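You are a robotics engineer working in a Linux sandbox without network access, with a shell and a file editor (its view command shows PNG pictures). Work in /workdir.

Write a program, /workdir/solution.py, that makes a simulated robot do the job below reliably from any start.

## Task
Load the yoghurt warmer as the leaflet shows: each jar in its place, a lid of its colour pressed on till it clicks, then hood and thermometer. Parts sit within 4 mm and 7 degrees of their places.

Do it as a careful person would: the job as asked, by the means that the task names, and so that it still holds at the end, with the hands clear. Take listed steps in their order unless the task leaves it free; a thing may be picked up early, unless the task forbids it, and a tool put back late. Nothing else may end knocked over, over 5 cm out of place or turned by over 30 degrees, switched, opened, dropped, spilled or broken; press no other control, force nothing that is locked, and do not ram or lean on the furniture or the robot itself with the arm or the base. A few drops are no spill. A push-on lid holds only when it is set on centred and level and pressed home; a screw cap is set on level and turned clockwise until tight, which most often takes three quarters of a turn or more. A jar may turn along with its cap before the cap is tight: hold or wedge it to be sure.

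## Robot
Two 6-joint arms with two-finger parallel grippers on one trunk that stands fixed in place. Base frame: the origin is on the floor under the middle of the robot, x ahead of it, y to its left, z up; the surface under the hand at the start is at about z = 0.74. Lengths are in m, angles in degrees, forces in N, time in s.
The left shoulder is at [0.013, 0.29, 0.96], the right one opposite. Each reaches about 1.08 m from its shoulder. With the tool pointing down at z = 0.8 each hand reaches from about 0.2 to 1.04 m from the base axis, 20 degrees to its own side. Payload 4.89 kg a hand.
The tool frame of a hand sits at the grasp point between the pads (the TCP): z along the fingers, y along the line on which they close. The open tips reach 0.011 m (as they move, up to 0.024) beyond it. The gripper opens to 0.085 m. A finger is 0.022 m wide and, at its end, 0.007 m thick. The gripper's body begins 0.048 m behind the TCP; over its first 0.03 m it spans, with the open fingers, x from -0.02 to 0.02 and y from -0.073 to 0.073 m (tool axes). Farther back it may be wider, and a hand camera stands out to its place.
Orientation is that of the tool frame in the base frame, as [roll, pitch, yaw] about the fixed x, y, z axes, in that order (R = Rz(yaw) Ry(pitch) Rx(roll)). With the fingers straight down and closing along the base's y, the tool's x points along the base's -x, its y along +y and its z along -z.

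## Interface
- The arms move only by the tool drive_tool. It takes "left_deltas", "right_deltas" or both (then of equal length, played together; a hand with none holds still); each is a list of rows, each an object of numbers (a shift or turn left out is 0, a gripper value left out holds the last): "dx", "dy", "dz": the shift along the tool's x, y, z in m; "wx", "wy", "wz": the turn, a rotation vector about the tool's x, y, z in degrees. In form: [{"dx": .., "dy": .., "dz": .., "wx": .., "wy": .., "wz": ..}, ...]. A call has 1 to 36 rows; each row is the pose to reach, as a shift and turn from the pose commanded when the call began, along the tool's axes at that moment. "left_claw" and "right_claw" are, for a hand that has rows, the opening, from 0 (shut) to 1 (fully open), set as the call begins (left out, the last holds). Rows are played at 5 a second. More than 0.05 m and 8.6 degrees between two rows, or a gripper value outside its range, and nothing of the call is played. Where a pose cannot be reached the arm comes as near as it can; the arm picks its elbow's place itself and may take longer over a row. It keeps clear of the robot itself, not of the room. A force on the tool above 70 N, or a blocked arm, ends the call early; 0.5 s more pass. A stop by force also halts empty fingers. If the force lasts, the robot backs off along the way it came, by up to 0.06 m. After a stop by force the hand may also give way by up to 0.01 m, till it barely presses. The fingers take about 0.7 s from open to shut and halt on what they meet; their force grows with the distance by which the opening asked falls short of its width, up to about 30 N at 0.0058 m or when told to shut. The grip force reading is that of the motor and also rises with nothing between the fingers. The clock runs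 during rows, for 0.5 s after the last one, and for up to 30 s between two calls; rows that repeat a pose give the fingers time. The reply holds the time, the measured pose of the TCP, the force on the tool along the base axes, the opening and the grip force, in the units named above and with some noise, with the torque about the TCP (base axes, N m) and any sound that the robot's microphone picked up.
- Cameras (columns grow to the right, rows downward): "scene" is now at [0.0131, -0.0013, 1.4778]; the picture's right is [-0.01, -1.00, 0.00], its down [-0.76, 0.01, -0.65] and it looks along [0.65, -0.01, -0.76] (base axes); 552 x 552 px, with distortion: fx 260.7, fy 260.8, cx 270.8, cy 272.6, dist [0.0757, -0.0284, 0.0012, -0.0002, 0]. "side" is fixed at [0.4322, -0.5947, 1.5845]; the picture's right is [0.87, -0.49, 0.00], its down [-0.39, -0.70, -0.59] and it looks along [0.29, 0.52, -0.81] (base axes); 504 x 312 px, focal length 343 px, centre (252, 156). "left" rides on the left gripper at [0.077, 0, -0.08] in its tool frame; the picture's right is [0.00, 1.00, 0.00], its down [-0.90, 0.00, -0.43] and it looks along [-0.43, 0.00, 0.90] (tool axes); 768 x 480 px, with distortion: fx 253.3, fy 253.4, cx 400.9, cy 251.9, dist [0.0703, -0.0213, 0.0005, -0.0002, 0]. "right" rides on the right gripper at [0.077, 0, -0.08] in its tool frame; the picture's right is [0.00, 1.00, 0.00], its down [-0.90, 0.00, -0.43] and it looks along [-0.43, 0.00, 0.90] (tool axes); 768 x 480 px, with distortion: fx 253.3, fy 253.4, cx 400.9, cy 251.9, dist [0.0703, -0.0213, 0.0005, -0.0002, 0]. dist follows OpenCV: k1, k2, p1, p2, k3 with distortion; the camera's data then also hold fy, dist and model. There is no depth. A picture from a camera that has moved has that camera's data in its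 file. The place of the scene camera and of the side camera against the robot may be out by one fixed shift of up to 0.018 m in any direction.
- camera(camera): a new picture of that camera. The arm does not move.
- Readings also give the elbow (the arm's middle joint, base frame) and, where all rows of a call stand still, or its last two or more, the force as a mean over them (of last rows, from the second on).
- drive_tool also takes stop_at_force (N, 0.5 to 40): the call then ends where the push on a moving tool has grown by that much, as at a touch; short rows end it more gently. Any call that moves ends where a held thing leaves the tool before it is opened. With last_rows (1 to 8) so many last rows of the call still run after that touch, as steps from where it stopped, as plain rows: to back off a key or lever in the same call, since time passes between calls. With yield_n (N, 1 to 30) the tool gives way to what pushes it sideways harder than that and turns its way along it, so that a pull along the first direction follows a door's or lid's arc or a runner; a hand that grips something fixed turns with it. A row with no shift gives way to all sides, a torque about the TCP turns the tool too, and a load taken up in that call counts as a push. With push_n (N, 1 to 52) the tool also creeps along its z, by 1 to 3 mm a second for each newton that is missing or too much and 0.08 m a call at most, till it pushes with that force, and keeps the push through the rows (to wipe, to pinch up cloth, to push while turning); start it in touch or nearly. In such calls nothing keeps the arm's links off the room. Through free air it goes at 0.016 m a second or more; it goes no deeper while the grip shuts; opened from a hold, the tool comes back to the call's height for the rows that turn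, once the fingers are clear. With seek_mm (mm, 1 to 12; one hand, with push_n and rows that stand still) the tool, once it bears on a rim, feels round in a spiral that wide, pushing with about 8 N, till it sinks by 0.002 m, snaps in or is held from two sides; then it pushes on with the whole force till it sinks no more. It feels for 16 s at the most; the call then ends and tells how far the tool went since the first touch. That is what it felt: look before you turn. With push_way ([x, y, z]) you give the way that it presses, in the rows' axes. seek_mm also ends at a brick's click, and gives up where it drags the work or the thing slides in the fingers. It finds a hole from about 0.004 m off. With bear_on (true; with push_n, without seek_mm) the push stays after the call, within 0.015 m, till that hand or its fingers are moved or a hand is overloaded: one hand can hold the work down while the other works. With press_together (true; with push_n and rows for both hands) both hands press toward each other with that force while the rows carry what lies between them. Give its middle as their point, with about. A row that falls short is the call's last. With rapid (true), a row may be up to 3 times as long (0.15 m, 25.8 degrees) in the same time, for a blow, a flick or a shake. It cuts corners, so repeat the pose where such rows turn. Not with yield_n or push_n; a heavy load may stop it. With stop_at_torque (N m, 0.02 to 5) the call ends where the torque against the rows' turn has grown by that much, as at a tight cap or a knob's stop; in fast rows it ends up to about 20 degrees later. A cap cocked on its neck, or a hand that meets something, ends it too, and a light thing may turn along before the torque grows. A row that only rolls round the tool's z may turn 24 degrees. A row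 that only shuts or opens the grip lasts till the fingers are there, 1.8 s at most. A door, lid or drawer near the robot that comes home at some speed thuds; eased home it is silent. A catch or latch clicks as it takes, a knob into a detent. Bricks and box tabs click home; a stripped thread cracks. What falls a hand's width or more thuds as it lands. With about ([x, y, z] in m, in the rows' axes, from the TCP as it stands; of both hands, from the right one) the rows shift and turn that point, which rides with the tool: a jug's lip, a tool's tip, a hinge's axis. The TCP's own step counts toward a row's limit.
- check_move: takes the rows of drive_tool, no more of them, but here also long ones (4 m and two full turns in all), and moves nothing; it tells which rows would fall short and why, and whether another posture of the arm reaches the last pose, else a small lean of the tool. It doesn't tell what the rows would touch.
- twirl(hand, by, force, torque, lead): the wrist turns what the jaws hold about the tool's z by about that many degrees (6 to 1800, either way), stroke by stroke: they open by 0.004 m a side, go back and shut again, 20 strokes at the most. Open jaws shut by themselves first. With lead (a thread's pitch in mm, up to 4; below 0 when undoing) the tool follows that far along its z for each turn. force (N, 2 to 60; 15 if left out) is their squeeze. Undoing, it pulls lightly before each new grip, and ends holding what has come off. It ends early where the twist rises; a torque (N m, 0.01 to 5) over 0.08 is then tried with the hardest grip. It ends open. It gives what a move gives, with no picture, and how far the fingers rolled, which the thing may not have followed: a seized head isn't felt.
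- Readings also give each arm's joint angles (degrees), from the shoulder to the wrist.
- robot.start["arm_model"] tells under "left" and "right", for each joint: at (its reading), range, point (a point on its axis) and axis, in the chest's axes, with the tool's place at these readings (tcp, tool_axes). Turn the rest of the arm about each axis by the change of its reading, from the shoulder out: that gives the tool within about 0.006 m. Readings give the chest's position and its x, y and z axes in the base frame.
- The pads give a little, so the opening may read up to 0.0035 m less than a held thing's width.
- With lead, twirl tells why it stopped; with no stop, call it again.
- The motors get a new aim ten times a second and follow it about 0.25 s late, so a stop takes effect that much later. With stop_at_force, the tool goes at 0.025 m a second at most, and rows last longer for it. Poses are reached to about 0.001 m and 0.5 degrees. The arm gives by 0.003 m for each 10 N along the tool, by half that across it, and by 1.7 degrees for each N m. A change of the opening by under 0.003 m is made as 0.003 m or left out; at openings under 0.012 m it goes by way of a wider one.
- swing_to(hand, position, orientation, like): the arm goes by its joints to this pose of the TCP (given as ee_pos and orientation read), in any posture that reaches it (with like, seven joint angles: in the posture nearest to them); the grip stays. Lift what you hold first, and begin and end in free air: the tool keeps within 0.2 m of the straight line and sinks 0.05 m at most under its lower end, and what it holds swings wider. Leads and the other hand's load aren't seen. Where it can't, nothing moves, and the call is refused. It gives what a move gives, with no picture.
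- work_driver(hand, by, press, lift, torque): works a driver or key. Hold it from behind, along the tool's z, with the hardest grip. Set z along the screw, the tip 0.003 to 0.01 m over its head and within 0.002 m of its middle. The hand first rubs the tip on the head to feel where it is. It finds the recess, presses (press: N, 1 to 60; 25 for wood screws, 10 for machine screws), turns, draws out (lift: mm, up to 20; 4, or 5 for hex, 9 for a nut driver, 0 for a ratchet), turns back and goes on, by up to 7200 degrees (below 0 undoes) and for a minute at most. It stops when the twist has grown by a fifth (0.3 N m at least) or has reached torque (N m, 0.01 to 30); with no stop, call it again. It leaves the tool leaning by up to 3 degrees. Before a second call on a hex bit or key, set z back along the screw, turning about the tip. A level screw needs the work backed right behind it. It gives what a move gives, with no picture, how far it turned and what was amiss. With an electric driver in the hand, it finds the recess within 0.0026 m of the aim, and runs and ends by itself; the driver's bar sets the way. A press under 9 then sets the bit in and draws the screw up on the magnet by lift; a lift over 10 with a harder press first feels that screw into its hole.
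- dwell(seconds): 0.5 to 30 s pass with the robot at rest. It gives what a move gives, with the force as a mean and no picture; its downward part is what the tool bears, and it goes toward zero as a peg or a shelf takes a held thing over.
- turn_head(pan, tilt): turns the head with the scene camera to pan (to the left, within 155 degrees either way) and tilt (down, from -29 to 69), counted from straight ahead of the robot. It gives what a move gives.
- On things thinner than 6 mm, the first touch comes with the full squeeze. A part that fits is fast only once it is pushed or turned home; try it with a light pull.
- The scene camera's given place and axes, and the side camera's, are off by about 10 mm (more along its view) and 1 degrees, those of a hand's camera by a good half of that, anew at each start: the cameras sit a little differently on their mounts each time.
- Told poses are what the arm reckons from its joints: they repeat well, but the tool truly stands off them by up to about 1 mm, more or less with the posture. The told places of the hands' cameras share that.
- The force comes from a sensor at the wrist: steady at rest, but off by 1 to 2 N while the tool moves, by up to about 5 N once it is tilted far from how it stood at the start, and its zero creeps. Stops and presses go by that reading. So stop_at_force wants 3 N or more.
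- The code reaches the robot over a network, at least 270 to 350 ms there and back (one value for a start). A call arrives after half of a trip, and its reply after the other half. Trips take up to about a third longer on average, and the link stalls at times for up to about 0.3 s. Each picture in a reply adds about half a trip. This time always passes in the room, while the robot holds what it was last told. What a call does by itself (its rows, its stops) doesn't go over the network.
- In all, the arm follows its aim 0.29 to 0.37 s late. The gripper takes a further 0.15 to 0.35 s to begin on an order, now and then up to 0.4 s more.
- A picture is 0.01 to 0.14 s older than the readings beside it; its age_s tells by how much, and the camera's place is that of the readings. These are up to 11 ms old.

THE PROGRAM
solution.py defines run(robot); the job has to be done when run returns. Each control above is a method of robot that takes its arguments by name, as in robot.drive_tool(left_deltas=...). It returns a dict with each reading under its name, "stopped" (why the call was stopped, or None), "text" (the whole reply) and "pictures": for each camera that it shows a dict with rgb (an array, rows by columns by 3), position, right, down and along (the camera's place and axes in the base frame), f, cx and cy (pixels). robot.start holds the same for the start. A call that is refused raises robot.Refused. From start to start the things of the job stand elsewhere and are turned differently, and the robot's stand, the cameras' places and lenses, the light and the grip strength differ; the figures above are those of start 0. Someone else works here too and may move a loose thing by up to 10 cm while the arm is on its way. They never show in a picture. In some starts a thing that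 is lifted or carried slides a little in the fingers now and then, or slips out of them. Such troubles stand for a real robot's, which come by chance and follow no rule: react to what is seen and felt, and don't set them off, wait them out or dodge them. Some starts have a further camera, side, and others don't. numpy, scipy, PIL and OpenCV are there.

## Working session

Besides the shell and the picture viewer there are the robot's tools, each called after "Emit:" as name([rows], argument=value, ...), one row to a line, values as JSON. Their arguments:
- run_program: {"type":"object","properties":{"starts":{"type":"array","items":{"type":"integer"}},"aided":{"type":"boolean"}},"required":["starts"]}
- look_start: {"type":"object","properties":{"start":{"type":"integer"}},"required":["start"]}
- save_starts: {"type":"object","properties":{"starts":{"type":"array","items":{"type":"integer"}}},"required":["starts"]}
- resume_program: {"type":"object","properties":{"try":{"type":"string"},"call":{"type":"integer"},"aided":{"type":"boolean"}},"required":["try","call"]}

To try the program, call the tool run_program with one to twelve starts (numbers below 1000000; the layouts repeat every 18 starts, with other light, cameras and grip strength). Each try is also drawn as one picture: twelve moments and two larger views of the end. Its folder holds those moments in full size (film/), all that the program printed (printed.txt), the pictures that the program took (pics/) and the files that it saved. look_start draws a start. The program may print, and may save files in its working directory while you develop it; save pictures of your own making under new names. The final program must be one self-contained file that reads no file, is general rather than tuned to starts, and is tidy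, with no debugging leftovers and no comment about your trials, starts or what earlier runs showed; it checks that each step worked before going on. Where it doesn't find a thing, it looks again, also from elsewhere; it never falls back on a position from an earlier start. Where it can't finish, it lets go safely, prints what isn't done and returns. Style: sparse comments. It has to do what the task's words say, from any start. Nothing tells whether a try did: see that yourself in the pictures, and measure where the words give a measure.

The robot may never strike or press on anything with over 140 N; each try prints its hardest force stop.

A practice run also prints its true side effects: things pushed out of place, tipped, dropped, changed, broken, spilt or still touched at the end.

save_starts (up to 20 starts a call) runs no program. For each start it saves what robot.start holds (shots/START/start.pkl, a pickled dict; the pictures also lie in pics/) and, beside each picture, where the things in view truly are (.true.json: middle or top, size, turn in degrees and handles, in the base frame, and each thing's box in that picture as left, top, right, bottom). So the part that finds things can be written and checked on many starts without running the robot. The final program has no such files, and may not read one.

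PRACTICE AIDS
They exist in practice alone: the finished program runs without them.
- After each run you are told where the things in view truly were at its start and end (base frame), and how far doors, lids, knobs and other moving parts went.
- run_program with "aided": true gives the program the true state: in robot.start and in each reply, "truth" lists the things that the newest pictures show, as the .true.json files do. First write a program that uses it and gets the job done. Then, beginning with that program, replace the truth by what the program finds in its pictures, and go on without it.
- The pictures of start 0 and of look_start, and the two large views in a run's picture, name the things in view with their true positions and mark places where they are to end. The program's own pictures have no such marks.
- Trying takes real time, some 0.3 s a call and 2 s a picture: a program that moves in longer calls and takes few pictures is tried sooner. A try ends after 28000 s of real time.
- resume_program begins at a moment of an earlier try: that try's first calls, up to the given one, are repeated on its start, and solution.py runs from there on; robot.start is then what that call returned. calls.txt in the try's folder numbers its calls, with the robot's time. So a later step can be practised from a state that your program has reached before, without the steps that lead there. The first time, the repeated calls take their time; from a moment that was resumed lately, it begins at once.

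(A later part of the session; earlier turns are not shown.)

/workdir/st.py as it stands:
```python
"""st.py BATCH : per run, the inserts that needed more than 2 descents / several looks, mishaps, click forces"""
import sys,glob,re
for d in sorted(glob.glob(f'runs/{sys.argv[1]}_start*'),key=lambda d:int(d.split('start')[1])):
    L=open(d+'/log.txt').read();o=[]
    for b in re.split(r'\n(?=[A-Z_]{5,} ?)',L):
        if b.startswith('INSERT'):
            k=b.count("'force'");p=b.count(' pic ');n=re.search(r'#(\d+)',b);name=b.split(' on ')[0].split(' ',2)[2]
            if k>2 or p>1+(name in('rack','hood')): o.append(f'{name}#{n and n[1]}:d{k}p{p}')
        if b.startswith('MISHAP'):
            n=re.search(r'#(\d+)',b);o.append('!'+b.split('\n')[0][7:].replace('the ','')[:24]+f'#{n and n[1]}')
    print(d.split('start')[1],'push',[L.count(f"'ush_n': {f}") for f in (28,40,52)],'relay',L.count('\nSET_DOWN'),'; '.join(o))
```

```bash
cd /workdir && sed -n 420,560p s3_job.py; cat dev.py
```

```text
        self.let_go(arm).pose = place
        self.rise(arm)

    def press(self, arm, lid):
        """Presses a lid home with the fingertips until it clicks."""
        if not arm.clicked:
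            arm.jaws(0.013)
            top = lid.pose.origin + UP * (LID_TOP + tip_reach(0.013))
            tool = Frame(top, hand_axes(arm.aim.yaw + 180))
            arm.move(tool.shifted(UP * 0.01))
            if abs(arm.feel(tool)) < 4 * MM:
                for force in (28, 40, 52):
                    if not arm.clicked:
                        arm.drive([arm.aim] * 8, push_n=force)
            arm.move(tool.shifted(UP * 0.045))
        if not arm.clicked:
            raise Mishap(f"the {lid.kind.name} did not click")

    def confirm(self, arm, thing, seat):
        """Checks from above that a fitted part sits in its place."""
        arm.jaws(FULL_OPENING)
        top = np.r_[thing.pose.xy, thing.pose(thing.points)[:, 2].max()]
        if arm.aim.lean < 25 and self.seated(arm.view(), thing, seat):
            return
        for shift in ([-0.04, 0, 0.15], [0, 0.04, 0.17], [0, -0.04, 0.17]):
            view = self.look([arm], top + shift, top)
            if view and self.seated(view, thing, seat):
                return
        raise Mishap(f"the {thing.kind.name} does not sit in its place")

    def seated(self, view, thing, seat):
        if thing is self.thermometer:
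            face = Frame(thing.pose([-DIAL_HALF, 0, 0]))
            found = fit([view], DIAL_FACE, face, SLIDE)
            return found.support > 0.4 and length(found.pose.xy - face.xy) < 4 * MM
        if thing.kind.wide:
            found = fit([view], thing.kind.shape, thing.host.pose @ seat, FREE, (5, 4, 2.5, 1.6))
            error = (thing.host.pose @ seat).inverse() @ found.pose
            if found.support < 0.5 or error.lean > 1.3 or abs(error.origin[2]) > 2.5 * MM:
                return False
        self.find_warmer([view])
        return self.refit([view], thing) and length(thing.local.origin - seat.origin) < 4 * MM

    def goals(self, task):
        turns = (0, 180) if task.kind in (RACK_KIND, HOOD_KIND) else range(0, 360, 15)
        return [(task.host.pose @ task.seat).spun(t) for t in turns]

    def advance(self, tasks):
        """Carries the handiest part to its seat, or else to where a hand can take it there."""
        self.strains.clear()
        pairs = [(thing, task) for thing, task in product(self.standing(), tasks)
                 if thing.kind is task.kind and thing not in self.fitted]
        pairs = [pair for pair in pairs if pair[0].host] or pairs
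        if not pairs:
            raise Mishap(f"no {tasks[0].kind.name} is in sight")
        ways = [(self.plan(thing, thing.pose, self.goals(task), task.kind.steepest), task)
                for thing, task in pairs]
        plan, task = min(ways, key=lambda way: way[0].cost - 20 * self.goals(way[1])[0].origin[0])
        if plan.cost > 9:
            for thing, some in dict(pairs).items():
                relay = self.plan_relay(thing, self.goals(some))
                if relay.cost < plan.cost:
                    plan, task = relay, None
        _, arm, thing, grip, goal = plan
        if not thing:
            raise Mishap(f"no hand can take the {task.kind.name}")
        if task:
            seat = task.host.pose.inverse() @ goal
            self.pick(arm, thing, grip)
            self.insert(arm, task, seat)
            if thing in self.lids:
                self.press(arm, thing)
            else:
                self.confirm(arm, thing, seat)
            self.fitted.append(thing)
            tasks.remove(task)
        else:
            self.pick(arm, thing, grip)
            self.set_down(arm, goal)

    def free_hands(self):
        for arm in self.arms:
            if not arm.held and arm.opening < 0.075:
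                arm.jaws(arm.opening + 8 * MM)
            self.rise(arm)
            if arm.held:
                thing = arm.held
                for place in self.free_places(thing, range(0, 360, 45)):
                    if self.strain(arm, thing, place, arm.grip) < 6:
                        self.set_down(arm, place)
                        break

    def persist(self, step):
        """Takes a step; after a mishap it frees the hands, looks round and takes it again."""
        for attempt in range(6):
            try:
                if attempt and self.outline is not None:
                    self.free_hands()
                    self.survey()
                return step()
            except Mishap as mishap:
                print(f"Setback: {mishap}.")
        raise Stuck

    def install(self, tasks):
        for _ in range(2 * len(tasks) + 2):
            self.persist(lambda: self.advance(tasks))
            if not tasks:
                return
        raise Stuck

    def steps(self, colours):
        yield [Task(RACK_KIND, self.warmer, Frame(UP * WARMER_FLOOR), WARMER_TOP - WARMER_FLOOR)]
        way = np.sign(self.rack.local.axes[0, 0])
        yield [Task(JAR_KINDS[colour], self.rack, Frame([way * x, way * y, 0]), RACK_PLATE)
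               for (x, y), colour in zip(HOLES, colours)]
        yield [Task(lid.kind, jar, Frame(UP * LID_SEAT), JAR_TOP - LID_SEAT)
               for lid, jar in zip(self.lids, self.jars)]
        yield [Task(HOOD_KIND, self.warmer, Frame(UP * WARMER_LEDGE), WARMER_TOP - WARMER_LEDGE)]
        yield [Task(THERMOMETER_KIND, self.hood, Frame(UP * (KNOB_TOP + DIAL_HALF), STEM_DOWN),
                    STEM_END - DIAL_HALF)]

    def load_warmer(self):
        for tasks in self.steps(self.persist(self.first_survey)):
            self.install(tasks)

    def withdraw(self):
        self.free_hands()
        for arm in self.arms:
            self.park(arm)


def run(robot):
    job = Job(robot)
    with suppress(Stuck):
        job.load_warmer()
    with suppress(Stuck):
        job.persist(job.withdraw)
    undone = [thing.kind.name for thing in job.things[3:] if thing not in job.fitted]
    print("Not fitted: " + ", ".join(undone) + "." if undone else "The warmer is loaded.")


# ---- development wrapper
import pickle, time, traceback, os
cv2.setNumThreads(1)
np.set_printoptions(precision=1, suppress=True, linewidth=200)
class Dev:
    out=None; truth=[]; n=0; pics=0; job=None; mishaps=0; limit=MAXMISHAPS; quiet=False
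def log(*a): print(*a,file=Dev.out,flush=True)
class Rec:
    def __init__(s,r): s.r=r; s.start=r.start; s.Refused=r.Refused; s.f=open('rec.pkl','wb'); pickle.dump({k:v for k,v in r.start.items() if k!='pictures'},s.f)
    def __getattr__(s,name):
        def call(**k):
            r=getattr(s.r,name)(**k)
            q=dict(r); q['pictures']={c:{**p,'rgb':cv2.imencode('.png',p['rgb'])[1]} for c,p in (r.get('pictures') or {}).items()}
            pickle.dump((name,k,q),s.f); s.f.flush(); return r
        return call
class Logged:
    def __init__(s,r): s.r=r; s.start=r.start; s.Refused=r.Refused
    def __getattr__(s,name):
        def call(**k):
            r=getattr(s.r,name)(**k); Dev.n+=1
            if name=='camera':
                Dev.truth=r.get('truth',[]); log(f'  #{Dev.n} pic {k["camera"]}')
            else:
                h='left' if 'left_deltas' in k else 'right'
                o={a[-5:]:np.round(b,2).tolist() for a,b in k.items() if 'deltas' not in a}
                x={a[:50]:str(b)[:150] for a,b in r.items() if a not in s.start and a not in('truth','pictures') and 'mean f' not in a and 'allow' not in a and 'as was asked' not in str(b)}
                log(f'  #{Dev.n}{"" if o or x else "~"} t{r["t"]:.0f} {h[0]}',(np.array(r[h+'_ee_pos'])-[0,0,TABLE])*1e3,'F',np.array(r[h+'_force']),'w%.1f'%(r[h+'_grip_width']*1e3),o or '',x or '','touch' if 'as was asked' in str(r['stopped']) else '')
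            return r
        return call
def terr(thing):
    n=thing.kind.name.split()[-1]; n={'jar':'yoghurt jar','warmer':'yoghurt warmer'}.get(n,n)
    c=[t for t in Dev.truth if n in t['name']]
    if not c or not thing.local: return ''
    m=thing.pose((thing.points.min(0)+thing.points.max(0))/2)
    t=min(c,key=lambda t:length(m-t['centre']))
    return 'err %s yaw %.1f tilt %s'%((m-t['centre'])*1e3,wrap(thing.pose.yaw-t['yaw'],90) if len(thing.kind.yaws)>1 else 0,t['tilt'])
def brief(a):
    if isinstance(a,Thing): return a.kind.name
    if isinstance(a,Task): return a.kind.name+' on '+a.host.kind.name
    if isinstance(a,Arm): return a.side
    if isinstance(a,Grip): return 'grip(w%.0f lean%.0f)'%(a.width*1e3,a.tool.lean)
    if isinstance(a,Frame): return '%s y%.1f'%(a.origin*1e3,a.yaw)
    if isinstance(a,(list,dict)): return '[%d]'%len(a)
    return str(a)[:60]
def spy(cls,name,after=None):
    f=getattr(cls,name,None)
    if not f: return
    def g(self,*a,**k):
        Dev.job=self
        if not after: log(name.upper(),*map(brief,a),'cpu%.0f'%time.process_time())
        r=f(self,*a,**k)
        if after: log(' ',name,brief(r),after(self,*a))
        return r
    setattr(cls,name,g)
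for _n in('pick','insert','set_down','press','confirm','survey','free_hands','advance','plan_relay'): spy(Job,_n)
spy(Job,'find_warmer',lambda s,*a:terr(s.warmer)); spy(Job,'refit',lambda s,v,t,*a:brief(t)+' '+brief(t.local)+' '+terr(t))
_ml=Job.measure_load
def measure_load(s,arm,view):
    Dev.quiet=True; old=arm.held.local; F=[]; h=Dev.hook; Dev.hook=lambda *a:F.append(a); _ml(s,arm,view); Dev.quiet=False; Dev.hook=h
    if F:
        b=max(F,key=lambda a:a[3].support); h(*b); d=b[3].pose@(view.tool@old).inverse()
        log('  load s%.2f/%.2f'%(F[0][3].support,b[3].support),(b[3].pose.origin-view.tool(old.origin))*1e3,d.rotation,'MOVED' if arm.held.local is not old else '',terr(arm.held))
    else: log('  load',terr(arm.held))
Job.measure_load=measure_load
pass; spy(Job,'examine_thermometer',lambda s,*a:'')
spy(Job,'spot',lambda s,v,ts,*a:'; '.join(t.kind.name+' '+(str(np.int32(np.r_[t.pose.xy*1e3,t.pose.yaw])) if t.pose else 'NONE') for t in ts))
_fit,_cal,_peaks=fit,calibrate,peaks
def fit(views,shape,pose,*a,**k):
    r=_fit(views,shape,pose,*a,**k); d=pose.inverse()@r.pose
    if not Dev.quiet: log('    fit s%.2f v%.2f'%(r.support,r.seen),d.origin*1e3,d.rotation)
    Dev.last=(views,shape,pose,r); Dev.hook(views,shape,pose,r)
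    return r
Dev.hook=lambda *a:None
def peaks(*a,**k):
    r=_peaks(*a,**k)
    if not Dev.quiet: log('    ~peaks',[round(float(s),2) for s,p in r])
    return r
def calibrate(*a):
    Dev.quiet=True; r=_cal(*a); Dev.quiet=False; log('  cal',r[0]*1e3,r[1]); return r
def _mi(self,m):
    Exception.__init__(self,m); log('MISHAP',m); Dev.mishaps+=1
    if Dev.mishaps>Dev.limit: raise KeyError('too many mishaps: '+m)
Mishap.__init__=_mi
_run=run
def run(robot,record=True):
    Dev.out=open('log.txt' if record else '/tmp/replay%d.txt'%os.getpid(),'w')
    try: _run(Logged(Rec(robot) if record else robot))
    except Exception: log(traceback.format_exc()); print(traceback.format_exc()[-300:])
```

```bash
cd /workdir && cat s2_arm.py
```

```text
# ---------------------------------------------------------------- parts

DOWN = np.diag([-1.0, 1.0, -1.0])
CAMERA = np.array([0.077, 0.0, -0.08])
FULL_OPENING = 0.0853


def hand_axes(yaw, tilt=0):
    return turn("yz", [-tilt, yaw]) @ DOWN


class Solid:
    """An upright box or cylinder, for keeping clear and for masking."""

    def __init__(self, half, low, high, frame=Frame([0, 0, 0])):
        self.frame = frame @ Frame(UP * (low + high) / 2)
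        self.radius = half if np.isscalar(half) else 0
        self.half = np.r_[np.broadcast_to(half, 2) - self.radius, (high - low) / 2]
        if self.radius:
            points = [ring(half, s * self.half[2], None, count=16).points for s in (-1, 1)]
        else:
            points = [lattice(*[np.linspace(-1, 1, 5)] * 2, [-1, 1]) * self.half]
        self.points = self.frame(np.concatenate(points))

    def distance(self, points):
        outside = np.maximum(abs(self.frame.inverse()(points)) - self.half, 0)
        return np.hypot(np.maximum(length(outside[:, :2]) - self.radius, 0), outside[:, 2])


Grip = namedtuple("Grip", "tool width anchor")


def grips(anchor, depth, width, yaws=range(0, 360, 15), tilts=(0, 12, 22, 32, 42, -22, -42)):
    """Tool poses that hold a part at `anchor`, with the fingertips `depth` below it."""
    found = []
    for yaw, tilt in product(yaws, tilts):
        axes = hand_axes(yaw, tilt)
        dip = depth * abs(axes[2, 2]) + 0.011 * abs(axes[2, 0]) - depth
        origin = anchor - axes[:, 2] * (tip_reach(width) - depth) + UP * dip
        found.append(Grip(Frame(origin, axes), width, anchor))
    return found


@dataclass(eq=False)
class Kind:
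    name: str
    shape: list
    solids: list
    least: float            # the sweep score from which it counts as seen
    yaws: range = range(1)  # the turns that look different
    coarse: list = None
    in_hand: list = None
    grips: list = None
    rest: float = 0.0       # height of its origin when it lies on the table
    steepest: float = 1.0   # how far the hand may lean while fitting it
    wide: bool = False


POSTS = [(-POST_OFFSET, 0, 0), (POST_OFFSET, 0, 0)]
LEAFLET_KIND = Kind(
    "leaflet", LEAFLET,
    [Solid((LEAFLET_SLANT / 2, LEAFLET_HALF + 5 * MM), -0.01, 0.004,
           PAGE @ Frame([LEAFLET_SLANT / 2, 0, 0])),
     Solid((0.08, LEAFLET_HALF), 0, 0.008, Frame([0.08, 0, 0]))],
    0.3, range(-40, 41))
WARMER_KIND = Kind(
    "warmer", WARMER,
    [Solid(half, 0, WARMER_TOP, Frame(np.multiply(middle, s))) for s in (-1, 1)
     for half, middle in (((0.004, 0.083), (0.114, 0, 0)), ((0.118, 0.004), (0, 0.079, 0)))]
    + [Solid((0.118, 0.083), 0, WARMER_FLOOR)],
    0.18, range(0, 180, 2))
BLOCK_KIND = Kind("block", BLOCK, [Solid((0.026, 0.029), 0, BLOCK_TOP)], 0.4, range(0, 180, 6))
RACK_KIND = Kind(
    "rack", RACK,
    [Solid((0.1085, 0.0735), 0, RACK_PLATE)] + [Solid(0.008, 0, POST_TOP, Frame(p)) for p in POSTS],
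    0.4, range(0, 180, 3), steepest=35, wide=True,
    grips=[g for p in POSTS for g in grips(p + UP * 0.045, 0.02, 0.015)])
HOOD_KIND = Kind(
    "hood", HOOD, [Solid((0.114, 0.079), 0, HOOD_TOP), Solid(0.014, HOOD_TOP, KNOB_TOP)],
    0.28, range(0, 180, 2), steepest=35, wide=True, grips=grips(UP * 0.058, 0.016, 0.028))
LID_KINDS = {c: Kind(c + " lid", LID[c], [Solid(0.027, 0, LID_TOP)], 0.5, in_hand=LID_SIDE[c],
                     grips=grips(UP * 0.012, 0.01, 0.054)) for c in COLOURS}
JAR_KINDS = {c: Kind(c + " jar", RIM[c], [Solid(0.025, 0, JAR_TOP)], 0.45, coarse=JAR[c], steepest=25,
                     grips=grips(UP * 0.042, 0.014, 0.05)) for c in COLOURS}
THERMOMETER_KIND = Kind(
    "thermometer", [STEM, DIAL_SIDES],
    [Solid(radius, -DIAL_HALF, end, Frame([0, 0, 0], turn("y", 90)))
     for radius, end in ((DIAL_RADIUS, DIAL_HALF), (2.5 * MM, STEM_END))],
    0.2, range(0, 360, 4), [STEM, DIAL_GLINT, DIAL_SHADOW], rest=DIAL_RADIUS, steepest=50,
    in_hand=[STEM._replace(cue=streak)],
    grips=(grips(np.zeros(3), 0.013, 0.036, (180,), (-45,))
           + grips(np.zeros(3), 0.013, 0.036, (0, 180), (0, 15, -15, 30, -30))
           + [grip for aside in (0, -0.009, 0.009) for grip in
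              grips(np.array([0, aside, 0.014]), 0.009, 0.015, (90, 270), (0, 15, -15, 30, -30))]))


class Thing:
    """A thing on the table or, once it is fitted, riding on its host."""

    def __init__(self, kind):
        self.kind, self.host, self.local = kind, None, None
        self.points = np.concatenate([solid.points for solid in kind.solids])

    @property
    def pose(self):
        return self.host.pose @ self.local if self.host else self.local

    @pose.setter
    def pose(self, pose):
        self.local = self.host.pose.inverse() @ pose if self.host else pose

    def move_to(self, host, pose):
        self.host = host
        self.pose = pose

    def distance(self, points):
        local = self.pose.inverse()(points)
        return np.min([solid.distance(local) for solid in self.kind.solids], axis=0)


# ---------------------------------------------------------------- arms

class Mishap(Exception):
    """A step did not go as expected."""


@lru_cache(maxsize=64)
def hand_points(opening):
    half, tip = opening / 2, tip_reach(opening)
    parts = [lattice([-0.011, 0, 0.011], [half, half + 0.007 + up / 8], [tip - up])
             for up in np.linspace(0, 0.036, 5)]
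    parts += [lattice([-0.017, 0, 0.017], half + np.linspace(0, 0.026, 3), [tip - 0.041]),
              lattice([-0.02, 0.02], np.linspace(0.008, 0.073, 5), [-0.048]),
              lattice(np.linspace(-0.056, 0.1, 8), [0.015, 0.045], [-0.08, -0.12])]
    return np.concatenate([part * [1, mirror, 1] for part in parts for mirror in (1, -1)])


class Arm:
    def __init__(self, robot, side):
        self.robot, self.side, self.sign = robot, side, 1 if side == "left" else -1
        self.shoulder = np.array([0.06, 0.42 * self.sign, 0.96])
        self.home = Frame([0.42, 0.62 * self.sign, 1.07], hand_axes(0))
        self.mount, self.grey = np.zeros(6), None
        self.held, self.grip, self.clicked = None, None, False
        self.read(robot.start)
        self.aim, self.samples = self.pose, 1

    def read(self, reply):
        self.readings, self.pose = reply, tool_frame(reply, self.side)
        self.opening = reply[self.side + "_grip_width"]

    def ask(self, control, **arguments):
        try:
            reply = control(**arguments)
        except self.robot.Refused as refusal:
            raise Mishap(f"the robot refused a call ({refusal})") from refusal
        self.clicked |= "snap" in str(reply.get("heard"))
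        return reply

    @property
    def parked(self):
        return length(self.pose.origin - self.home.origin) < 0.02

    def wrist(self, tool):
        """For a tool pose: the arm's heading, its stretch, the last joint's angle, wrist points."""
        x, _, z = tool.axes.T
        centre = tool.origin - 0.242 * z
        out = centre - self.shoulder
        heading = (np.arctan2(out[1], out[0])
                   + self.sign * np.arcsin(min(0.133 / length(out[:2]), 1)))
        left = np.array([-np.sin(heading), np.cos(heading), 0])
        axis = unit(np.cross(z, left))
        bend = centre - 0.1 * axis
        forearm = bend + 0.133 * self.sign * left
        roll = np.degrees(np.arccos(np.clip(-x @ axis, -1, 1)))
        points = np.array([centre + 0.11 * z, centre + 0.05 * z, centre, bend, forearm])
        return np.degrees(heading), length(forearm - self.shoulder), roll, points

    def effort(self, tool):
        """How awkward a pose is; infinite out of reach."""
        _, stretch, roll, _ = self.wrist(tool)
        if not 0.25 < stretch < 0.806 or roll > 155:
            return np.inf
        return tool.lean / 20 + (roll / 130) ** 2 + ramp(stretch, 0.77, 0.806) ** 2

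    def path(self, start, goal, step):
        """Poses between two tool poses, turning the way that the last joint allows."""
        ends = []
        for tool in (start, goal):
            roll, pitch, yaw = Rotation.from_matrix(tool.axes @ DOWN).as_euler("xyz", degrees=True)
            heading = self.wrist(tool)[0]
            ends.append(np.r_[tool.origin, roll, pitch, heading + wrap(yaw - heading)])
        change = ends[1] - ends[0]
        count = int(max(length(change[:3]) / step, length(change[3:]) / 7)) + 1
        return [Frame(p[:3], turn("xyz", p[3:]) @ DOWN) for p in np.linspace(*ends, count + 1)[1:]]

    def drive(self, poses, **options):
        steps = [self.aim.inverse() @ pose for pose in poses]
        rows = [dict(zip(("dx", "dy", "dz", "wx", "wy", "wz"), np.r_[s.origin, s.rotation].tolist()))
                for s in steps]
        reply = self.ask(self.robot.drive_tool, **{self.side + "_deltas": rows}, **options)
        self.read(reply)
        self.aim = Frame(poses[-1].origin, Rotation.from_matrix(poses[-1].axes).as_matrix())
        stopped = reply["stopped"] or ""
        if "as much as was asked" in stopped:
            self.aim.origin[2] = self.pose.origin[2]
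        if ("push_n" in options or "measured" in stopped
                or length(self.aim.origin - self.pose.origin) > 3 * MM
                or length((self.aim.inverse() @ self.pose).rotation) > 2):
            self.aim, self.samples = self.pose, 0
        if self.held and (self.opening < self.grip.width - 8 * MM or "left the tool" in stopped):
            thing = self.release()
            thing.pose = None
            raise Mishap(f"the {thing.kind.name} slipped out of the fingers")
        return stopped

    def follow(self, poses):
        """Free-air moves, which also refine the estimate of the commanded pose."""
        for i in range(0, len(poses), 22):
            batch = poses[i:i + 22]
            if self.drive(batch + batch[-1:]):
                return False
            self.samples += 1
            error, gain = self.aim.inverse() @ self.pose, max(1 / self.samples, 0.1)
            spin = Rotation.from_rotvec(error.rotation * gain, degrees=True).as_matrix()
            self.aim = self.aim @ Frame(error.origin * gain, spin)
        return length(self.pose.origin - poses[-1].origin) < 3 * MM

    def move(self, goal, step=0.025):
        for _ in range(3):
            if self.follow(self.path(self.aim, goal, step)):
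                return
        raise Mishap(f"the {self.side} arm is held up")

    def lower(self, goal, force=5, step=5 * MM, beyond=0.0):
        """Goes down until it touches something; returns the height left to the goal."""
        poses = self.path(self.aim, goal.shifted(-UP * beyond), step)
        for i in range(0, len(poses), 36):
            if self.drive(poses[i:i + 36], stop_at_force=force):
                break
        return self.pose.origin[2] - goal.origin[2]

    def feel(self, goal, force=5):
        return self.lower(goal, force, 2.5 * MM, 10 * MM)

    def jaws(self, opening):
        self.drive([self.aim] * 2, **{self.side + "_claw": float(ramp(opening, 0, FULL_OPENING))})

    def release(self):
        thing, self.held = self.held, None
        thing.move_to(None, thing.pose)
        return thing

    def picture(self):
        return {**self.readings, **self.ask(self.robot.camera, camera=self.side)}

    def view(self, reply=None):
        return View(reply or self.picture(), self.side, self.mount, self.grey)

    def body(self, tool, opening=None):
        """Points on the hand and on what it holds."""
        points = hand_points(round(opening or self.opening, 3))
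        return tool(np.r_[points, self.held.local(self.held.points)] if self.held else points)
```

```bash
cd /workdir && cat s1_vision.py
```

```text
"""Loads the yoghurt warmer: rack, jars, lids, hood, thermometer."""
from collections import namedtuple
from contextlib import suppress
from copy import copy
from dataclasses import dataclass
from functools import lru_cache
from itertools import cycle, permutations, product

import cv2
import numpy as np
from scipy.optimize import least_squares
from scipy.spatial.transform import Rotation

MM = 0.001
TABLE = 0.74
UP = np.array([0.0, 0.0, 1.0])
COLOURS = ("white", "green", "purple")
HUES = dict(zip(COLOURS, ("grey", "green", "purple")))

# Heights count from a part's own foot.
WARMER_FLOOR, WARMER_LEDGE, WARMER_TOP = 10 * MM, 44 * MM, 50.8 * MM
RACK_PLATE, POST_TOP, POST_OFFSET = 21 * MM, 58 * MM, 36 * MM
HOLE_PITCH, HOLE_ROW = 72 * MM, 37 * MM
JAR_TOP, LID_TOP, LID_SEAT = 57.8 * MM, 12.4 * MM, 50 * MM
HOOD_TOP, KNOB_TOP = 38.2 * MM, 62 * MM
DIAL_RADIUS, DIAL_HALF, STEM_END = 18 * MM, 6.5 * MM, 65.5 * MM
BLOCK_TOP = 55 * MM
LEAFLET_HALF, LEAFLET_SLANT, LEAFLET_SLOPE = 0.21, 0.3, 60


def turn(axis, degrees):
    return Rotation.from_euler(axis, degrees, degrees=True).as_matrix()


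def wrap(degrees, period=360.0):
    return (degrees + period / 2) % period - period / 2


def length(vectors):
    return np.linalg.norm(vectors, axis=-1)


def unit(vectors):
    return vectors / length(vectors)[..., None]


class Frame:
    """A rigid pose; calling it maps local points into the parent frame."""

    def __init__(self, origin, axes=np.eye(3)):
        self.origin, self.axes = np.array(origin, float), axes

    def __call__(self, points):
        return np.asarray(points) @ self.axes.T + self.origin

    def __matmul__(self, other):
        return Frame(self(other.origin), self.axes @ other.axes)

    def inverse(self):
        return Frame(-self.origin @ self.axes, self.axes.T)

    @property
    def xy(self):
        return self.origin[:2]

    @property
    def yaw(self):
        return np.degrees(np.arctan2(self.axes[1, 0], self.axes[0, 0]))

    @property
    def lean(self):
        return np.degrees(np.arccos(min(abs(self.axes[2, 2]), 1)))

    @property
    def rotation(self):
        return Rotation.from_matrix(self.axes).as_rotvec(degrees=True)

    def shifted(self, shift):
        return Frame(self.origin + shift, self.axes)

    def spun(self, degrees):
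        return Frame(self.origin, turn("z", degrees) @ self.axes)


def flat(xy, height=0.0, yaw=0.0):
    return Frame([xy[0], xy[1], TABLE + height], turn("z", yaw))


# ---------------------------------------------------------------- pictures

def tip_reach(opening):
    """How far the fingertips stand out beyond the TCP."""
    return np.sqrt(0.057 ** 2 - (opening / 2 - 0.006) ** 2) - 0.0328


def lattice(xs, ys, zs):
    return np.stack(np.meshgrid(xs, ys, zs, indexing="ij"), -1).reshape(-1, 3)


def tool_frame(reply, side):
    return Frame(reply[side + "_ee_pos"], turn("xyz", reply[side + "_orientation"]))


def log_tones(picture):
    """Log brightness, red against green, blue against green."""
    smooth = cv2.GaussianBlur(np.float32(picture["rgb"]), (0, 0), 0.7)
    red, green, blue = cv2.split(np.log(smooth + 8))
    return cv2.merge([(red + green + blue) / 3, red - green, blue - green])


def table_grey(picture):
    some = log_tones(picture)[:280:3, ::3].reshape(-1, 3)
    dull = (abs(some[:, 1] - 0.07) < 0.2) & (abs(some[:, 2] + 0.1) < 0.25)
    return np.median(some[dull & (some[:, 0] > 3.9)], axis=0)


class View:
    """A hand camera's picture, in tones relative to the table's grey."""

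    def __init__(self, reply, side, mount, grey):
        self.picture = picture = reply["pictures"][side]
        axes = np.column_stack([picture["right"], picture["down"], picture["along"]])
        self.told = Frame(picture["position"], Rotation.from_matrix(axes).as_matrix())
        self.tool = tool_frame(reply, side)
        self.opening = reply[side + "_grip_width"]
        self.grey = grey
        self.remount(mount)

    def camera_with(self, mount):
        return self.told @ Frame(mount[:3], Rotation.from_rotvec(mount[3:]).as_matrix())

    def remount(self, mount):
        """Applies the camera's mounting error and blanks out the gripper."""
        self.camera = self.camera_with(mount)
        half, tip = self.opening / 2, tip_reach(self.opening)
        pad = lattice([-0.011, 0.011], [half, half + 0.012], [tip - 0.045, tip])
        link = np.r_[lattice([-0.017, 0.017], [half - 0.001, half + 0.026], [tip - 0.041]),
                     lattice([-0.02, 0.02], [0.012, 0.073], [-0.07])]
        palm = lattice([-0.02, 0.02], [0, 0.04], [-0.07, -0.047])
        self.image = log_tones(self.picture) - self.grey
        for part, mirror in product((pad, link, palm), (1, -1)):
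            self.blank(self.tool(part * [1, mirror, 1]))

    def blank(self, corners):
        hull = cv2.convexHull(np.int32(self.project(corners)))
        cv2.fillConvexPoly(self.image, hull, (np.nan,) * 3)
        cv2.polylines(self.image, [hull], True, (np.nan,) * 3, 6)

    def without(self, things):
        """A copy in which these things are blanked out."""
        view = copy(self)
        view.image = self.image.copy()
        for thing in things:
            for solid in thing.kind.solids:
                view.blank(thing.pose(solid.points))
        return view

    def project(self, points, camera=None):
        camera, lens = camera or self.camera, self.picture
        local = (points - camera.origin) @ camera.axes
        depth = np.maximum(local[..., 2], 0.005)
        x, y = local[..., 0] / depth, local[..., 1] / depth
        k1, k2, p1, p2, k3 = lens.get("dist", np.zeros(5))
        r2 = np.minimum(x * x + y * y, 3.0)
        gain = 1 + r2 * (k1 + r2 * (k2 + r2 * k3))
        u = x * gain + 2 * p1 * x * y + p2 * (r2 + 2 * x * x)
        v = y * gain + 2 * p2 * x * y + p1 * (r2 + 2 * y * y)
        return np.stack([lens["f"] * u + lens["cx"] - 0.5,
                         lens.get("fy", lens["f"]) * v + lens["cy"] - 0.5], -1)

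    def sample(self, points):
        """Tones at a 2-D array of points; NaN where they are out of sight."""
        return cv2.remap(self.image, np.float32(self.project(points)), None,
                         cv2.INTER_LINEAR, borderValue=(np.nan,) * 3)


# ---------------------------------------------------------------- outlines

def ramp(value, low, high):
    return np.clip((value - low) / (high - low), 0, 1)


TINTS = {
    "white": lambda v, r, b: ramp(v, 0.05, 0.25) * ramp(abs(r) + abs(b), 0.35, 0.2),
    "green": lambda v, r, b: ramp(np.minimum(-b, -2 * r), 0.1, 0.25),
    "purple": lambda v, r, b: ramp(np.minimum(b, 2 * r), 0.08, 0.2),
    "blue": lambda v, r, b: ramp(np.minimum(b, -r), 0.18, 0.32),
    "teal": lambda v, r, b: ramp(-r - 2 * abs(b - 0.1), 0.15, 0.35),
    "wood": lambda v, r, b: ramp(np.minimum(r, -b), 0.08, 0.18),
    "clear": lambda v, r, b: ramp(b - r, 0.04, 0.14) * ramp(abs(r) + abs(b), 0.6, 0.4),
    "grey": lambda v, r, b: ramp(abs(r) + abs(b), 0.25, 0.12),
}


def tint(name, tones):
    return TINTS[name](tones[..., 0], tones[..., 1], tones[..., 2])


def dot(a, b):
    return np.einsum("...i,...i", a, b)


def border(name):
    """Cue for a step in colour that has the named tint on its inner side."""
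    def cue(inner, _, outer):
        step = inner - outer
        size = np.maximum(step[..., 0], 0) if name == "white" else np.sqrt(dot(step, step))
        return tint(name, inner) * size
    return cue


def excess(inner, middle, outer):
    """What is left of a thin line's colour after taking away any blend of its two sides."""
    span, offset = outer - inner, middle - inner
    return offset - span * np.clip(dot(offset, span) / (dot(span, span) + 1e-6), 0, 1)[..., None]


def streak(*tones):
    return 2 * length(excess(*tones))


def glass_streak(*tones):
    rest = excess(*tones)
    return 2 * np.maximum(rest[..., 0], 0) + 4 * np.maximum(rest[..., 2] - rest[..., 1], 0)


def bright_streak(inner, middle, outer):
    return 2 * np.maximum(middle[..., 0] - np.maximum(inner[..., 0], outer[..., 0]), 0)


def brighter(inner, _, outer):
    return np.maximum(inner[..., 0] - outer[..., 0], 0)


def shade(_, middle, outer):
    return 1.5 * np.maximum(outer[..., 0] - middle[..., 0], 0)


def bluer(inner, _, outer):
    step = inner - outer
    return (1.5 * np.maximum(step[..., 2] - step[..., 1], 0) * tint("clear", inner)
            * ramp(step[..., 0], -0.6, -0.35))


# An edge is probed `gap` to either side of its points, along their outward normals.
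# Where it faces the camera, the outline runs along the foot of the `wall` under it.
Edge = namedtuple("Edge", "points normals cue gap wall", defaults=[0])


def ring(radius, height, cue, gap=0.6 * MM, centre=(0, 0), count=64):
    angles = np.linspace(0, 2 * np.pi, count, endpoint=False)
    normals = np.c_[np.cos(angles), np.sin(angles), np.zeros(count)]
    return Edge(normals * radius + [*centre, height], normals, cue, gap)


def line(start, end, height, cue, gap=0.6 * MM, count=24):
    along = unit(np.subtract(end, start, dtype=float))
    points = np.linspace([*start, height], [*end, height], count + 2)[1:-1]
    return Edge(points, np.tile([along[1], -along[0], 0], (count, 1)), cue, gap)


def joined(edges):
    return edges[0]._replace(points=np.concatenate([e.points for e in edges]),
                             normals=np.concatenate([e.normals for e in edges]))


def rectangle(a, b, height, cue, gap=0.6 * MM, count=24):
    corners = [(-a, -b), (a, -b), (a, b), (-a, b)]
    return joined([line(corners[i - 1], corners[i], height, cue, gap, count) for i in range(4)])


HOLES = [(column * HOLE_PITCH, row * HOLE_ROW) for column in (-1, 0, 1) for row in (-1, 1)]
LID_SIDE = {c: [ring(26.3 * MM, LID_TOP, border(hue))._replace(wall=12.4 * MM)]
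            for c, hue in HUES.items()}
LID = {**LID_SIDE, "white": [ring(26.5 * MM, LID_TOP, border("white"))]}
RIM = {c: [ring(21.45 * MM, JAR_TOP, streak if c == "purple" else glass_streak, 2 * MM, count=96)]
       for c in COLOURS}
JAR = {c: [ring(21.5 * MM, 50 * MM, border(c), 7 * MM),
           ring(20.5 * MM, 50 * MM, border(c), 3 * MM, count=32)] for c in COLOURS}
WARMER = [rectangle(116.8 * MM, 81.8 * MM, WARMER_TOP, bright_streak, 2.2 * MM, 40)]
RACK = [joined([rectangle(108.5 * MM, 73.5 * MM, RACK_PLATE, border("blue"))._replace(wall=2 * MM)]
               + [ring(-26.2 * MM, RACK_PLATE, None, centre=h, count=32) for h in HOLES])]
KNOB = [ring(13.4 * MM, KNOB_TOP, border("teal"), count=48)._replace(wall=20 * MM),
        ring(-3.2 * MM, KNOB_TOP - 3.3 * MM, brighter, count=24)]
HOOD = [rectangle(113.8 * MM, 78.9 * MM, HOOD_TOP, bluer, 1 * MM, 40)] + KNOB
BLOCK = [rectangle(25 * MM, 28 * MM, BLOCK_TOP, border("wood"), count=10)]
PAGE = Frame([0, 0, 6 * MM], turn("y", -LEAFLET_SLOPE))
LEAFLET = ([line((0, LEAFLET_HALF), (0, -LEAFLET_HALF), PAGE.origin[2], border("white"), 2 * MM)]
           + [Edge(PAGE([[up, s * LEAFLET_HALF, 0] for s in (-1, 1)] * 3),
                   np.array([[0.0, s, 0] for s in (-1, 1)] * 3), border("white"), 2 * MM)
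              for up in (0.02, 0.08, 0.15, 0.23)])
STEM = line((DIAL_HALF + MM, 0), (STEM_END, 0), 0, bright_streak, 3.5 * MM, 20)
DIAL_SIDES = joined([line((x, -x), (x, x), 17.5 * MM, brighter, MM, 6)
                     for x in (-DIAL_HALF, DIAL_HALF)])
DIAL_GLINT = line((0, -5 * MM), (0, 5 * MM), 17.5 * MM, bright_streak, 9 * MM, 8)
DIAL_FACE = [ring(17.5 * MM, 0, brighter, MM)]
DIAL_SHADOW = ring(20 * MM, -DIAL_RADIUS, shade, 20 * MM, count=12)


# ---------------------------------------------------------------- finding

def sweep(views, shape, centre, reach, yaws=(0,), height=0.0, step=2 * MM, slack=0):
    """Scores a level shape at each place and turn; gives the best score and turn per place."""
    margin = int(max(length(e.points[:, :2]).max() for e in shape) / step) + 2
    rows, columns = (2 * np.ceil(np.broadcast_to(reach, 2) / step) + 1).astype(int)
    xs, ys = (c + (np.arange(n + 2 * margin) - n // 2 - margin) * step
              for c, n in zip(centre, (rows, columns)))
    grow = np.ones((2 * slack + 1,) * 2, np.uint8)
    layers = []
    for edge in shape:
        plane = lattice(xs, ys, [TABLE + height + edge.points[0, 2]]).reshape(len(xs), -1, 3)
        total = np.zeros((16, len(xs), len(ys)), np.float32)
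        weights = np.zeros_like(total)
        gap = np.hypot(edge.gap / step, 1.3)
        for view in views:
            middle = np.concatenate([view.sample(strip) for strip in np.array_split(plane, 8)])
            weight = np.float32(unit(view.camera.origin - plane)[..., 2] ** 4)
            for k, angle in enumerate(np.arange(8) * np.pi / 8):
                sides = [cv2.warpAffine(middle, np.array([[1, 0, s * np.sin(angle)],
                                                          [0, 1, s * np.cos(angle)]]),
                                        (len(ys), len(xs)), borderMode=cv2.BORDER_REPLICATE)
                         for s in (gap, -gap)]
                for way, (inner, outer) in ((k, sides), (k + 8, sides[::-1])):
                    cue = edge.cue(inner, middle, outer)
                    seen = ~np.isnan(cue)
                    cue = np.where(seen, cue * cue / (cue * cue + 0.03), 0)
                    total[way] += weight * cv2.dilate(cue, grow) * seen
                    weights[way] += weight * seen
        layers.append(total / (weights + 0.02 * len(views)))
    best = np.zeros((rows, columns), np.float32)
    best_yaw = np.zeros_like(best)
    for yaw in yaws:
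        score, axes = np.zeros_like(best), turn("z", yaw)
        for edge, layer in zip(shape, layers):
            cells = np.rint(edge.points @ axes.T / step).astype(int) + margin
            normals = edge.normals @ axes.T
            ways = np.rint(np.arctan2(normals[:, 1], normals[:, 0]) * 8 / np.pi).astype(int)
            for (i, j, _), k in zip(cells, ways):
                score += layer[k, i:i + rows, j:j + columns]
        best_yaw[score > best] = yaw
        best = np.maximum(best, score)
    places = lattice(xs[margin:-margin], ys[margin:-margin], [TABLE + height])
    return best.ravel() / sum(len(e.points) for e in shape), places, best_yaw.ravel()


def peaks(swept, count=1, apart=0.04):
    """The best separate (score, pose) pairs of a sweep."""
    scores, places, yaws = swept
    found = []
    for _ in range(count):
        i = scores.argmax()
        found.append((scores[i], Frame(places[i], turn("z", yaws[i]))))
        scores = np.where(length(places - places[i]) < apart, 0, scores)
    return found


def outline(view, edge, pose):
    facing = dot(pose.inverse()(view.camera.origin) - edge.points, edge.normals) > 0
    return edge._replace(points=edge.points - np.outer(facing, UP * edge.wall))


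def trace(view, edge, pose, reach):
    """Follows each normal to the strongest cue: pixel, pixel-to-metre normal, found, visible."""
    step = 0.2 * MM
    n, gap = int(reach / step), int(round(edge.gap / step))
    points, normals = pose(edge.points), edge.normals @ pose.axes.T
    tangents = np.cross(pose.axes[:, 2], normals)
    probes = points[:, None] + normals[:, None] * np.arange(-n - gap, n + gap + 1)[:, None] * step
    tones = sum(view.sample(probes + tangents[:, None] * s * MM) for s in (-0.6, 0, 0.6)) / 3
    cue = edge.cue(tones[:, :-2 * gap], tones[:, gap:-gap], tones[:, 2 * gap:])
    steep = unit(view.camera.origin - points) @ pose.axes[:, 2] > 0.25
    visible = steep & ~np.isnan(cue).any(axis=1)
    cue = np.nan_to_num(cue)
    offsets = np.arange(-n, n + 1) * step
    top = (cue * (1 - 0.3 * (offsets / reach) ** 2)).argmax(axis=1)
    strength = cue[np.arange(len(cue)), top]
    crest = np.maximum(cue - 0.7 * strength[:, None], 0)
    crest *= abs(offsets - offsets[top, None]) < 1.1 * MM
    shift = crest @ offsets / (crest.sum(axis=1) + 1e-9)
    hits = points + normals * shift[:, None]
    pixels = view.project(hits)
    across = (view.project(hits + tangents * MM) - pixels)[:, ::-1] * [1, -1]
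    across *= MM / (dot(view.project(hits + normals * MM) - pixels, across)[:, None] + 1e-12)
    return pixels, across, visible & (strength > 0.05) & (top > 0) & (top < 2 * n), visible


# Freedoms of a fit: how far a pose may stray, along and about the pivot's axes (mm, degrees).
SLIDE, LEVEL, FREE = (20, 20, 0, 0, 0, 0), (20, 20, 0, 0, 0, 10), (4, 4, 4, 3, 3, 2)
Fit = namedtuple("Fit", "pose support seen")


def fit(views, shape, pose, freedom=LEVEL, reaches=(4, 2.5, 1.6), pivot=None):
    """Draws an outline onto the pictures; support is the share of its visible part that matches."""
    spread = np.r_[np.multiply(freedom[:3], MM), np.radians(freedom[3:])]
    free = np.flatnonzero(spread)
    pivot = pivot or Frame(pose(np.concatenate([e.points for e in shape]).mean(axis=0)))
    local = pivot.inverse() @ pose

    def moved(values):
        change = np.zeros(6)
        change[free] = values * spread[free]
        return pivot @ Frame(change[:3], Rotation.from_rotvec(change[3:]).as_matrix()) @ local

    def misses(values):
        frame = moved(values)
        return np.concatenate([dot(view.project(frame(points)) - pixels, across)[found]
                               for view, points, pixels, across, found, _ in traces])

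    values = np.zeros(len(free))
    for reach in reaches:
        edges = [(view, outline(view, edge, moved(values))) for view in views for edge in shape]
        traces = [(view, edge.points, *trace(view, edge, moved(values), reach * MM))
                  for view, edge in edges]
        for scale in np.array([0.5, 0.3, 0.2, 0.2]) * reach * MM:
            miss = misses(values)
            slopes = np.array([(misses(values + 1e-3 * e) - miss) / 1e-3
                               for e in np.eye(len(free))])
            weighted = slopes / (1 + (miss / scale) ** 2) ** 2 / (0.7 * MM) ** 2
            values = values - np.linalg.solve(weighted @ slopes.T + np.eye(len(free)),
                                              weighted @ miss + values)
    visible = np.concatenate([t[-1] for t in traces])
    matched = np.sum(abs(misses(values)) < 0.35 * reaches[-1] * MM)
    return Fit(moved(values), matched / max(visible.sum(), 0.2 * len(visible)), visible.mean())


def locate(view, shape, pose, reach, freedom, swing=0, coarse=None):
    """Finds a shape near its expected pose in one close picture."""
    yaws = pose.yaw + np.arange(-swing, swing + 0.5, 1.0)
    swept = sweep([view], coarse or shape, pose.xy, reach, yaws, pose.origin[2] - TABLE, 1.5 * MM)
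    return fit([view], shape, peaks(swept)[0][1], freedom, (4, 4, 2.5, 1.6))


def calibrate(views, marks, mount, reach):
    """The mounting error that makes round things (coarse shape, shape, pose) agree in all views."""
    sightings = []
    for view in views:
        for i, (coarse, shape, pose) in enumerate(marks):
            top = UP * shape[0].points[0, 2]
            sight = view.camera.origin - pose(top)
            if unit(sight)[2] < 0.6 or np.isnan(view.sample(pose(top)[None, None])).any():
                continue
            found = locate(view, shape, pose, reach, (20, 20, 20, 0, 0, 0), coarse=coarse)
            if found.support > 0.6 and found.seen > 0.8:
                sightings.append((view, i, top[2], view.project(found.pose(top))))

    def misses(values):
        cameras = {view: view.camera_with(values[:6]) for view in views}
        shifts = values[6:].reshape(-1, 2)
        errors = [view.project(np.r_[marks[i][2].xy + shifts[i], TABLE + top], cameras[view])
                  - pixel for view, i, top, pixel in sightings]
        return np.concatenate(errors + [values[:6] * 15, values[6:]])

    values = np.r_[mount, np.zeros(2 * len(marks))]
    for loss in ("soft_l1", "cauchy"):
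        values = least_squares(misses, values, loss=loss, f_scale=0.5, x_scale=MM).x
    for view in views:
        view.remount(values[:6])
    agreed = length(misses(values)[:2 * len(sightings)].reshape(-1, 2)) < 1
    return values[:6], agreed.sum()


def read_plan(views, leaflet):
    """The colour for each hole, from the leaflet's view from above; None if it is unreadable."""
    discs = np.array([[0.0635 + 0.395 * y, -0.1515 - 0.395 * x, 0] for x, y in HOLES])
    shifts = lattice(*[np.arange(-12, 13, 2) * MM] * 2, [0])
    probes = shifts[:, None, None] + discs[:, None] + ring(5 * MM, 0, None, count=8).points
    readings = []
    for view in views:
        tones = view.sample((leaflet @ PAGE)(probes).reshape(-1, 8, 3)).reshape(probes.shape)
        match = {colour: np.nan_to_num(tint(printed, tones)).mean(axis=2)
                 for colour, printed in HUES.items()}
        readings += [(np.prod([match[c][:, i] for i, c in enumerate(plan)], axis=0).max(), plan)
                     for plan in set(permutations(COLOURS * 2))]
    score, plan = max(readings)
    return plan if score > 0.3 else None


def face_panel(views, warmer):
    """The warmer's pose turned so that its teal panel is on the -y wall."""
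    wall = lattice(np.linspace(-0.06, 0.06, 25), [-0.083], np.linspace(0.014, 0.032, 5))

    def evidence(pose):
        shares = [np.nan_to_num(tint("teal", view.sample(pose(wall)[None]))).mean()
                  for view in views
                  if unit(pose.inverse()(view.camera.origin) - wall.mean(axis=0))[1] < -0.2]
        return max(shares, default=0.05)

    return max(warmer, warmer.spun(180), key=evidence)
```

```bash
cd /workdir && ls runs | tail -8; OMP_NUM_THREADS=1 python st.py 013 | head -40; ls runs/013_start17; cat pv.py; cat resume.py; cat sn1.py; cat ed.py
```

```text
012_start8
012_start9
013_start10
013_start11
013_start13
013_start15
013_start16
013_start17
10 push [0, 0, 0] relay 0 rack#54:d0p3; !rack slipped out of fing#None; !no rack is in sight#None; !no rack is in sight#None; !no rack is in sight#None; !no rack is in sight#None; !no rack is in sight#None
11 push [6, 0, 0] relay 1 
13 push [6, 0, 0] relay 2 rack#56:d1p4
15 push [6, 0, 0] relay 2 !white jar is not where i#None; hood#351:d5p2
16 push [6, 0, 0] relay 3 !white jar slipped out of#None; !white jar is not where i#None; !hood slipped out of fing#None; hood#424:d23p4; thermometer#516:d3p1
17 push [5, 0, 0] relay 1 !no hand can take purple #None; !no hand can take purple #None; !no hand can take purple #None; !no hand can take purple #None; !no hand can take purple #None; !no hand can take purple #None
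calls.txt
film
film.png
log.txt
pics
printed.txt
rec.pkl
solution.py
"""offline access to recorded views with the current core"""
from core import *
import rp,re,sys
from mont import mont
from functools import lru_cache
cv2.setNumThreads(1)
np.set_printoptions(precision=1,suppress=True,linewidth=170)
class Run:
    def __init__(s,d):
        s.d=rp.rundir(str(d));s.R=rp.records(s.d);s.log=open(s.d+'/log.txt').read()
        c=[np.array(x.split(),float)*MM for x in re.findall(r'cal \[(.*?)\]',s.log)];s.M={'right':c[-2],'left':c[-1]}
        s.pics=[n for n in range(1,len(s.R)) if s.R[n][0]=='camera'];s.g={h:None for h in s.M}
        for h in s.M: s.g[h]=np.median([table_grey(rp.dec(s.R[n][2])['pictures'][h]) for n in [n for n in s.pics if s.R[n][1]['camera']==h][:6]],0)
    def view(s,n):
        h=s.R[n][1]['camera'];k=n-1
        while s.R[k][0]=='camera': k-=1
        return View({**s.R[k][2],**rp.dec(s.R[n][2])},h,s.M[h],s.g[h])
    def truth(s,n,name,near=None):
        c=[t for t in s.R[n][2]['truth'] if name in t['name']]
        if near is None: near=np.array(s.R[n-1][2][s.R[n][1]['camera']+'_ee_pos'])
        t=min(c,key=lambda t:length(t['centre']-near))
        return Frame(np.array(t['centre'])-UP*t['size'][2]/2,turn('z',t['yaw'])),t
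    def after(s,pat): return [int(x) for x in re.findall(pat+r'[\s\S]*?#(\d+) pic',s.log)]
def crop(v,pt,r,items=(),S=3):
    u=np.int32(v.project(np.array(pt)));u=np.clip(u,r,[768-r,480-r])
    return rp.overlay(v,[(sh,P,(255,0,0)) for sh,P in items],S,False)[(u[1]-r)*S:(u[1]+r)*S,(u[0]-r)*S:(u[0]+r)*S]
"""resume.py RUN CALL snippet.py : solution.py = dev build + the state at the first advance() after CALL + snippet(job)"""
import rp,sys,pickle,os,numpy as np
d=rp.rundir(sys.argv[1]);N=int(sys.argv[2]);cache='/tmp/state_%s_%d.pkl'%(os.path.basename(d),N)
if not os.path.exists(cache):
    m=rp.module(d)
    def trap(name):
        f=getattr(m.Job,name)
        def g(s,*a):
            if m.Dev.n>=N:
                S=dict(things=[(s.things.index(t.host) if t.host in s.things else None,t.local and (t.local.origin.tolist(),t.local.axes.tolist())) for t in s.things],
                  fitted=[s.things.index(t) for t in getattr(s,"fitted",[t for t in s.things if t.host])],arms=[(a.mount.tolist(),a.grey.tolist()) for a in s.arms],outline=s.outline.tolist(),n=m.Dev.n)
                pickle.dump(S,open(cache,'wb'));raise SystemExit
            return f(s,*a)
        setattr(m.Job,name,g)
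    trap('advance');trap('free_hands')
    try: m.run(rp.Replay(d),False)
    except SystemExit: pass
S=pickle.load(open(cache,'rb'));print('state after call',S['n'])
open('solution.py','w').write(open('devsol.py').read()+'\nSTATE=%r\n'%S+open(sys.argv[3]).read()+'''
def _run(robot):
    job=Job(robot)
    for t,(h,l) in zip(job.things,STATE['things']):
        t.host=None if h is None else job.things[h];t.local=l and Frame(l[0],np.array(l[1]))
    job.fitted=[job.things[i] for i in STATE['fitted']];job.outline=np.float32(STATE['outline'])
    for a,(m,g) in zip(job.arms,STATE['arms']): a.mount=np.array(m);a.grey=np.float32(g)
    snippet(job)
''')
def snippet(job):
    Dev.limit=20
    task=Task(HOOD_KIND,job.warmer,Frame(UP*WARMER_LEDGE),WARMER_TOP-WARMER_LEDGE)
    _,arm,thing,grip,goal=job.plan(job.hood,job.hood.pose,job.goals(task),35)
    seat=job.warmer.pose.inverse()@goal
    job.pick(arm,thing,grip)
    for e in ((0,0,0),(0,2.5,0),(-2.5,0,0),(2.3,-2.3,0),(0,0,1.5),(0,-3.5,0),(-1.5,1.5,-1.2)):
        job.sight(arm,job.warmer,seat)
        goal=job.warmer.pose@seat@Frame([e[0]*MM,e[1]*MM,0],turn('z',e[2]))
        tool=goal@thing.local.inverse()
        job.travel(arm,job.hover(arm,tool))
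        log('TRY',e,(tool.origin-[0,0,TABLE])*1e3)
        log('RESULT',job.settle(arm,goal,task.depth),(arm.pose.origin-tool.origin)*1e3)
        arm.view();log('TRUTH',[(t['name'][-6:],t['centre'],t['yaw'],t['tilt']) for t in Dev.truth if 'warmer' in t['name']])
        job.rise(arm)
    job.insert(arm,task,seat);job.confirm(arm,thing,seat);job.fitted.append(thing)
    job.install([Task(THERMOMETER_KIND, job.hood, Frame(UP * (KNOB_TOP + DIAL_HALF), STEM_DOWN),STEM_END - DIAL_HALF)])
    job.withdraw()
def sub(f,*pairs):
    s=open(f).read()
    for a,b in zip(pairs[::2],pairs[1::2]):
        if isinstance(a,tuple):
            i=s.index(a[0]);j=s.index(a[1],i) if a[1] else len(s);s=s[:i]+b+s[j:]
        else:
            assert s.count(a)==1,(s.count(a),a);s=s.replace(a,b)
    open(f,'w').write(s)
```

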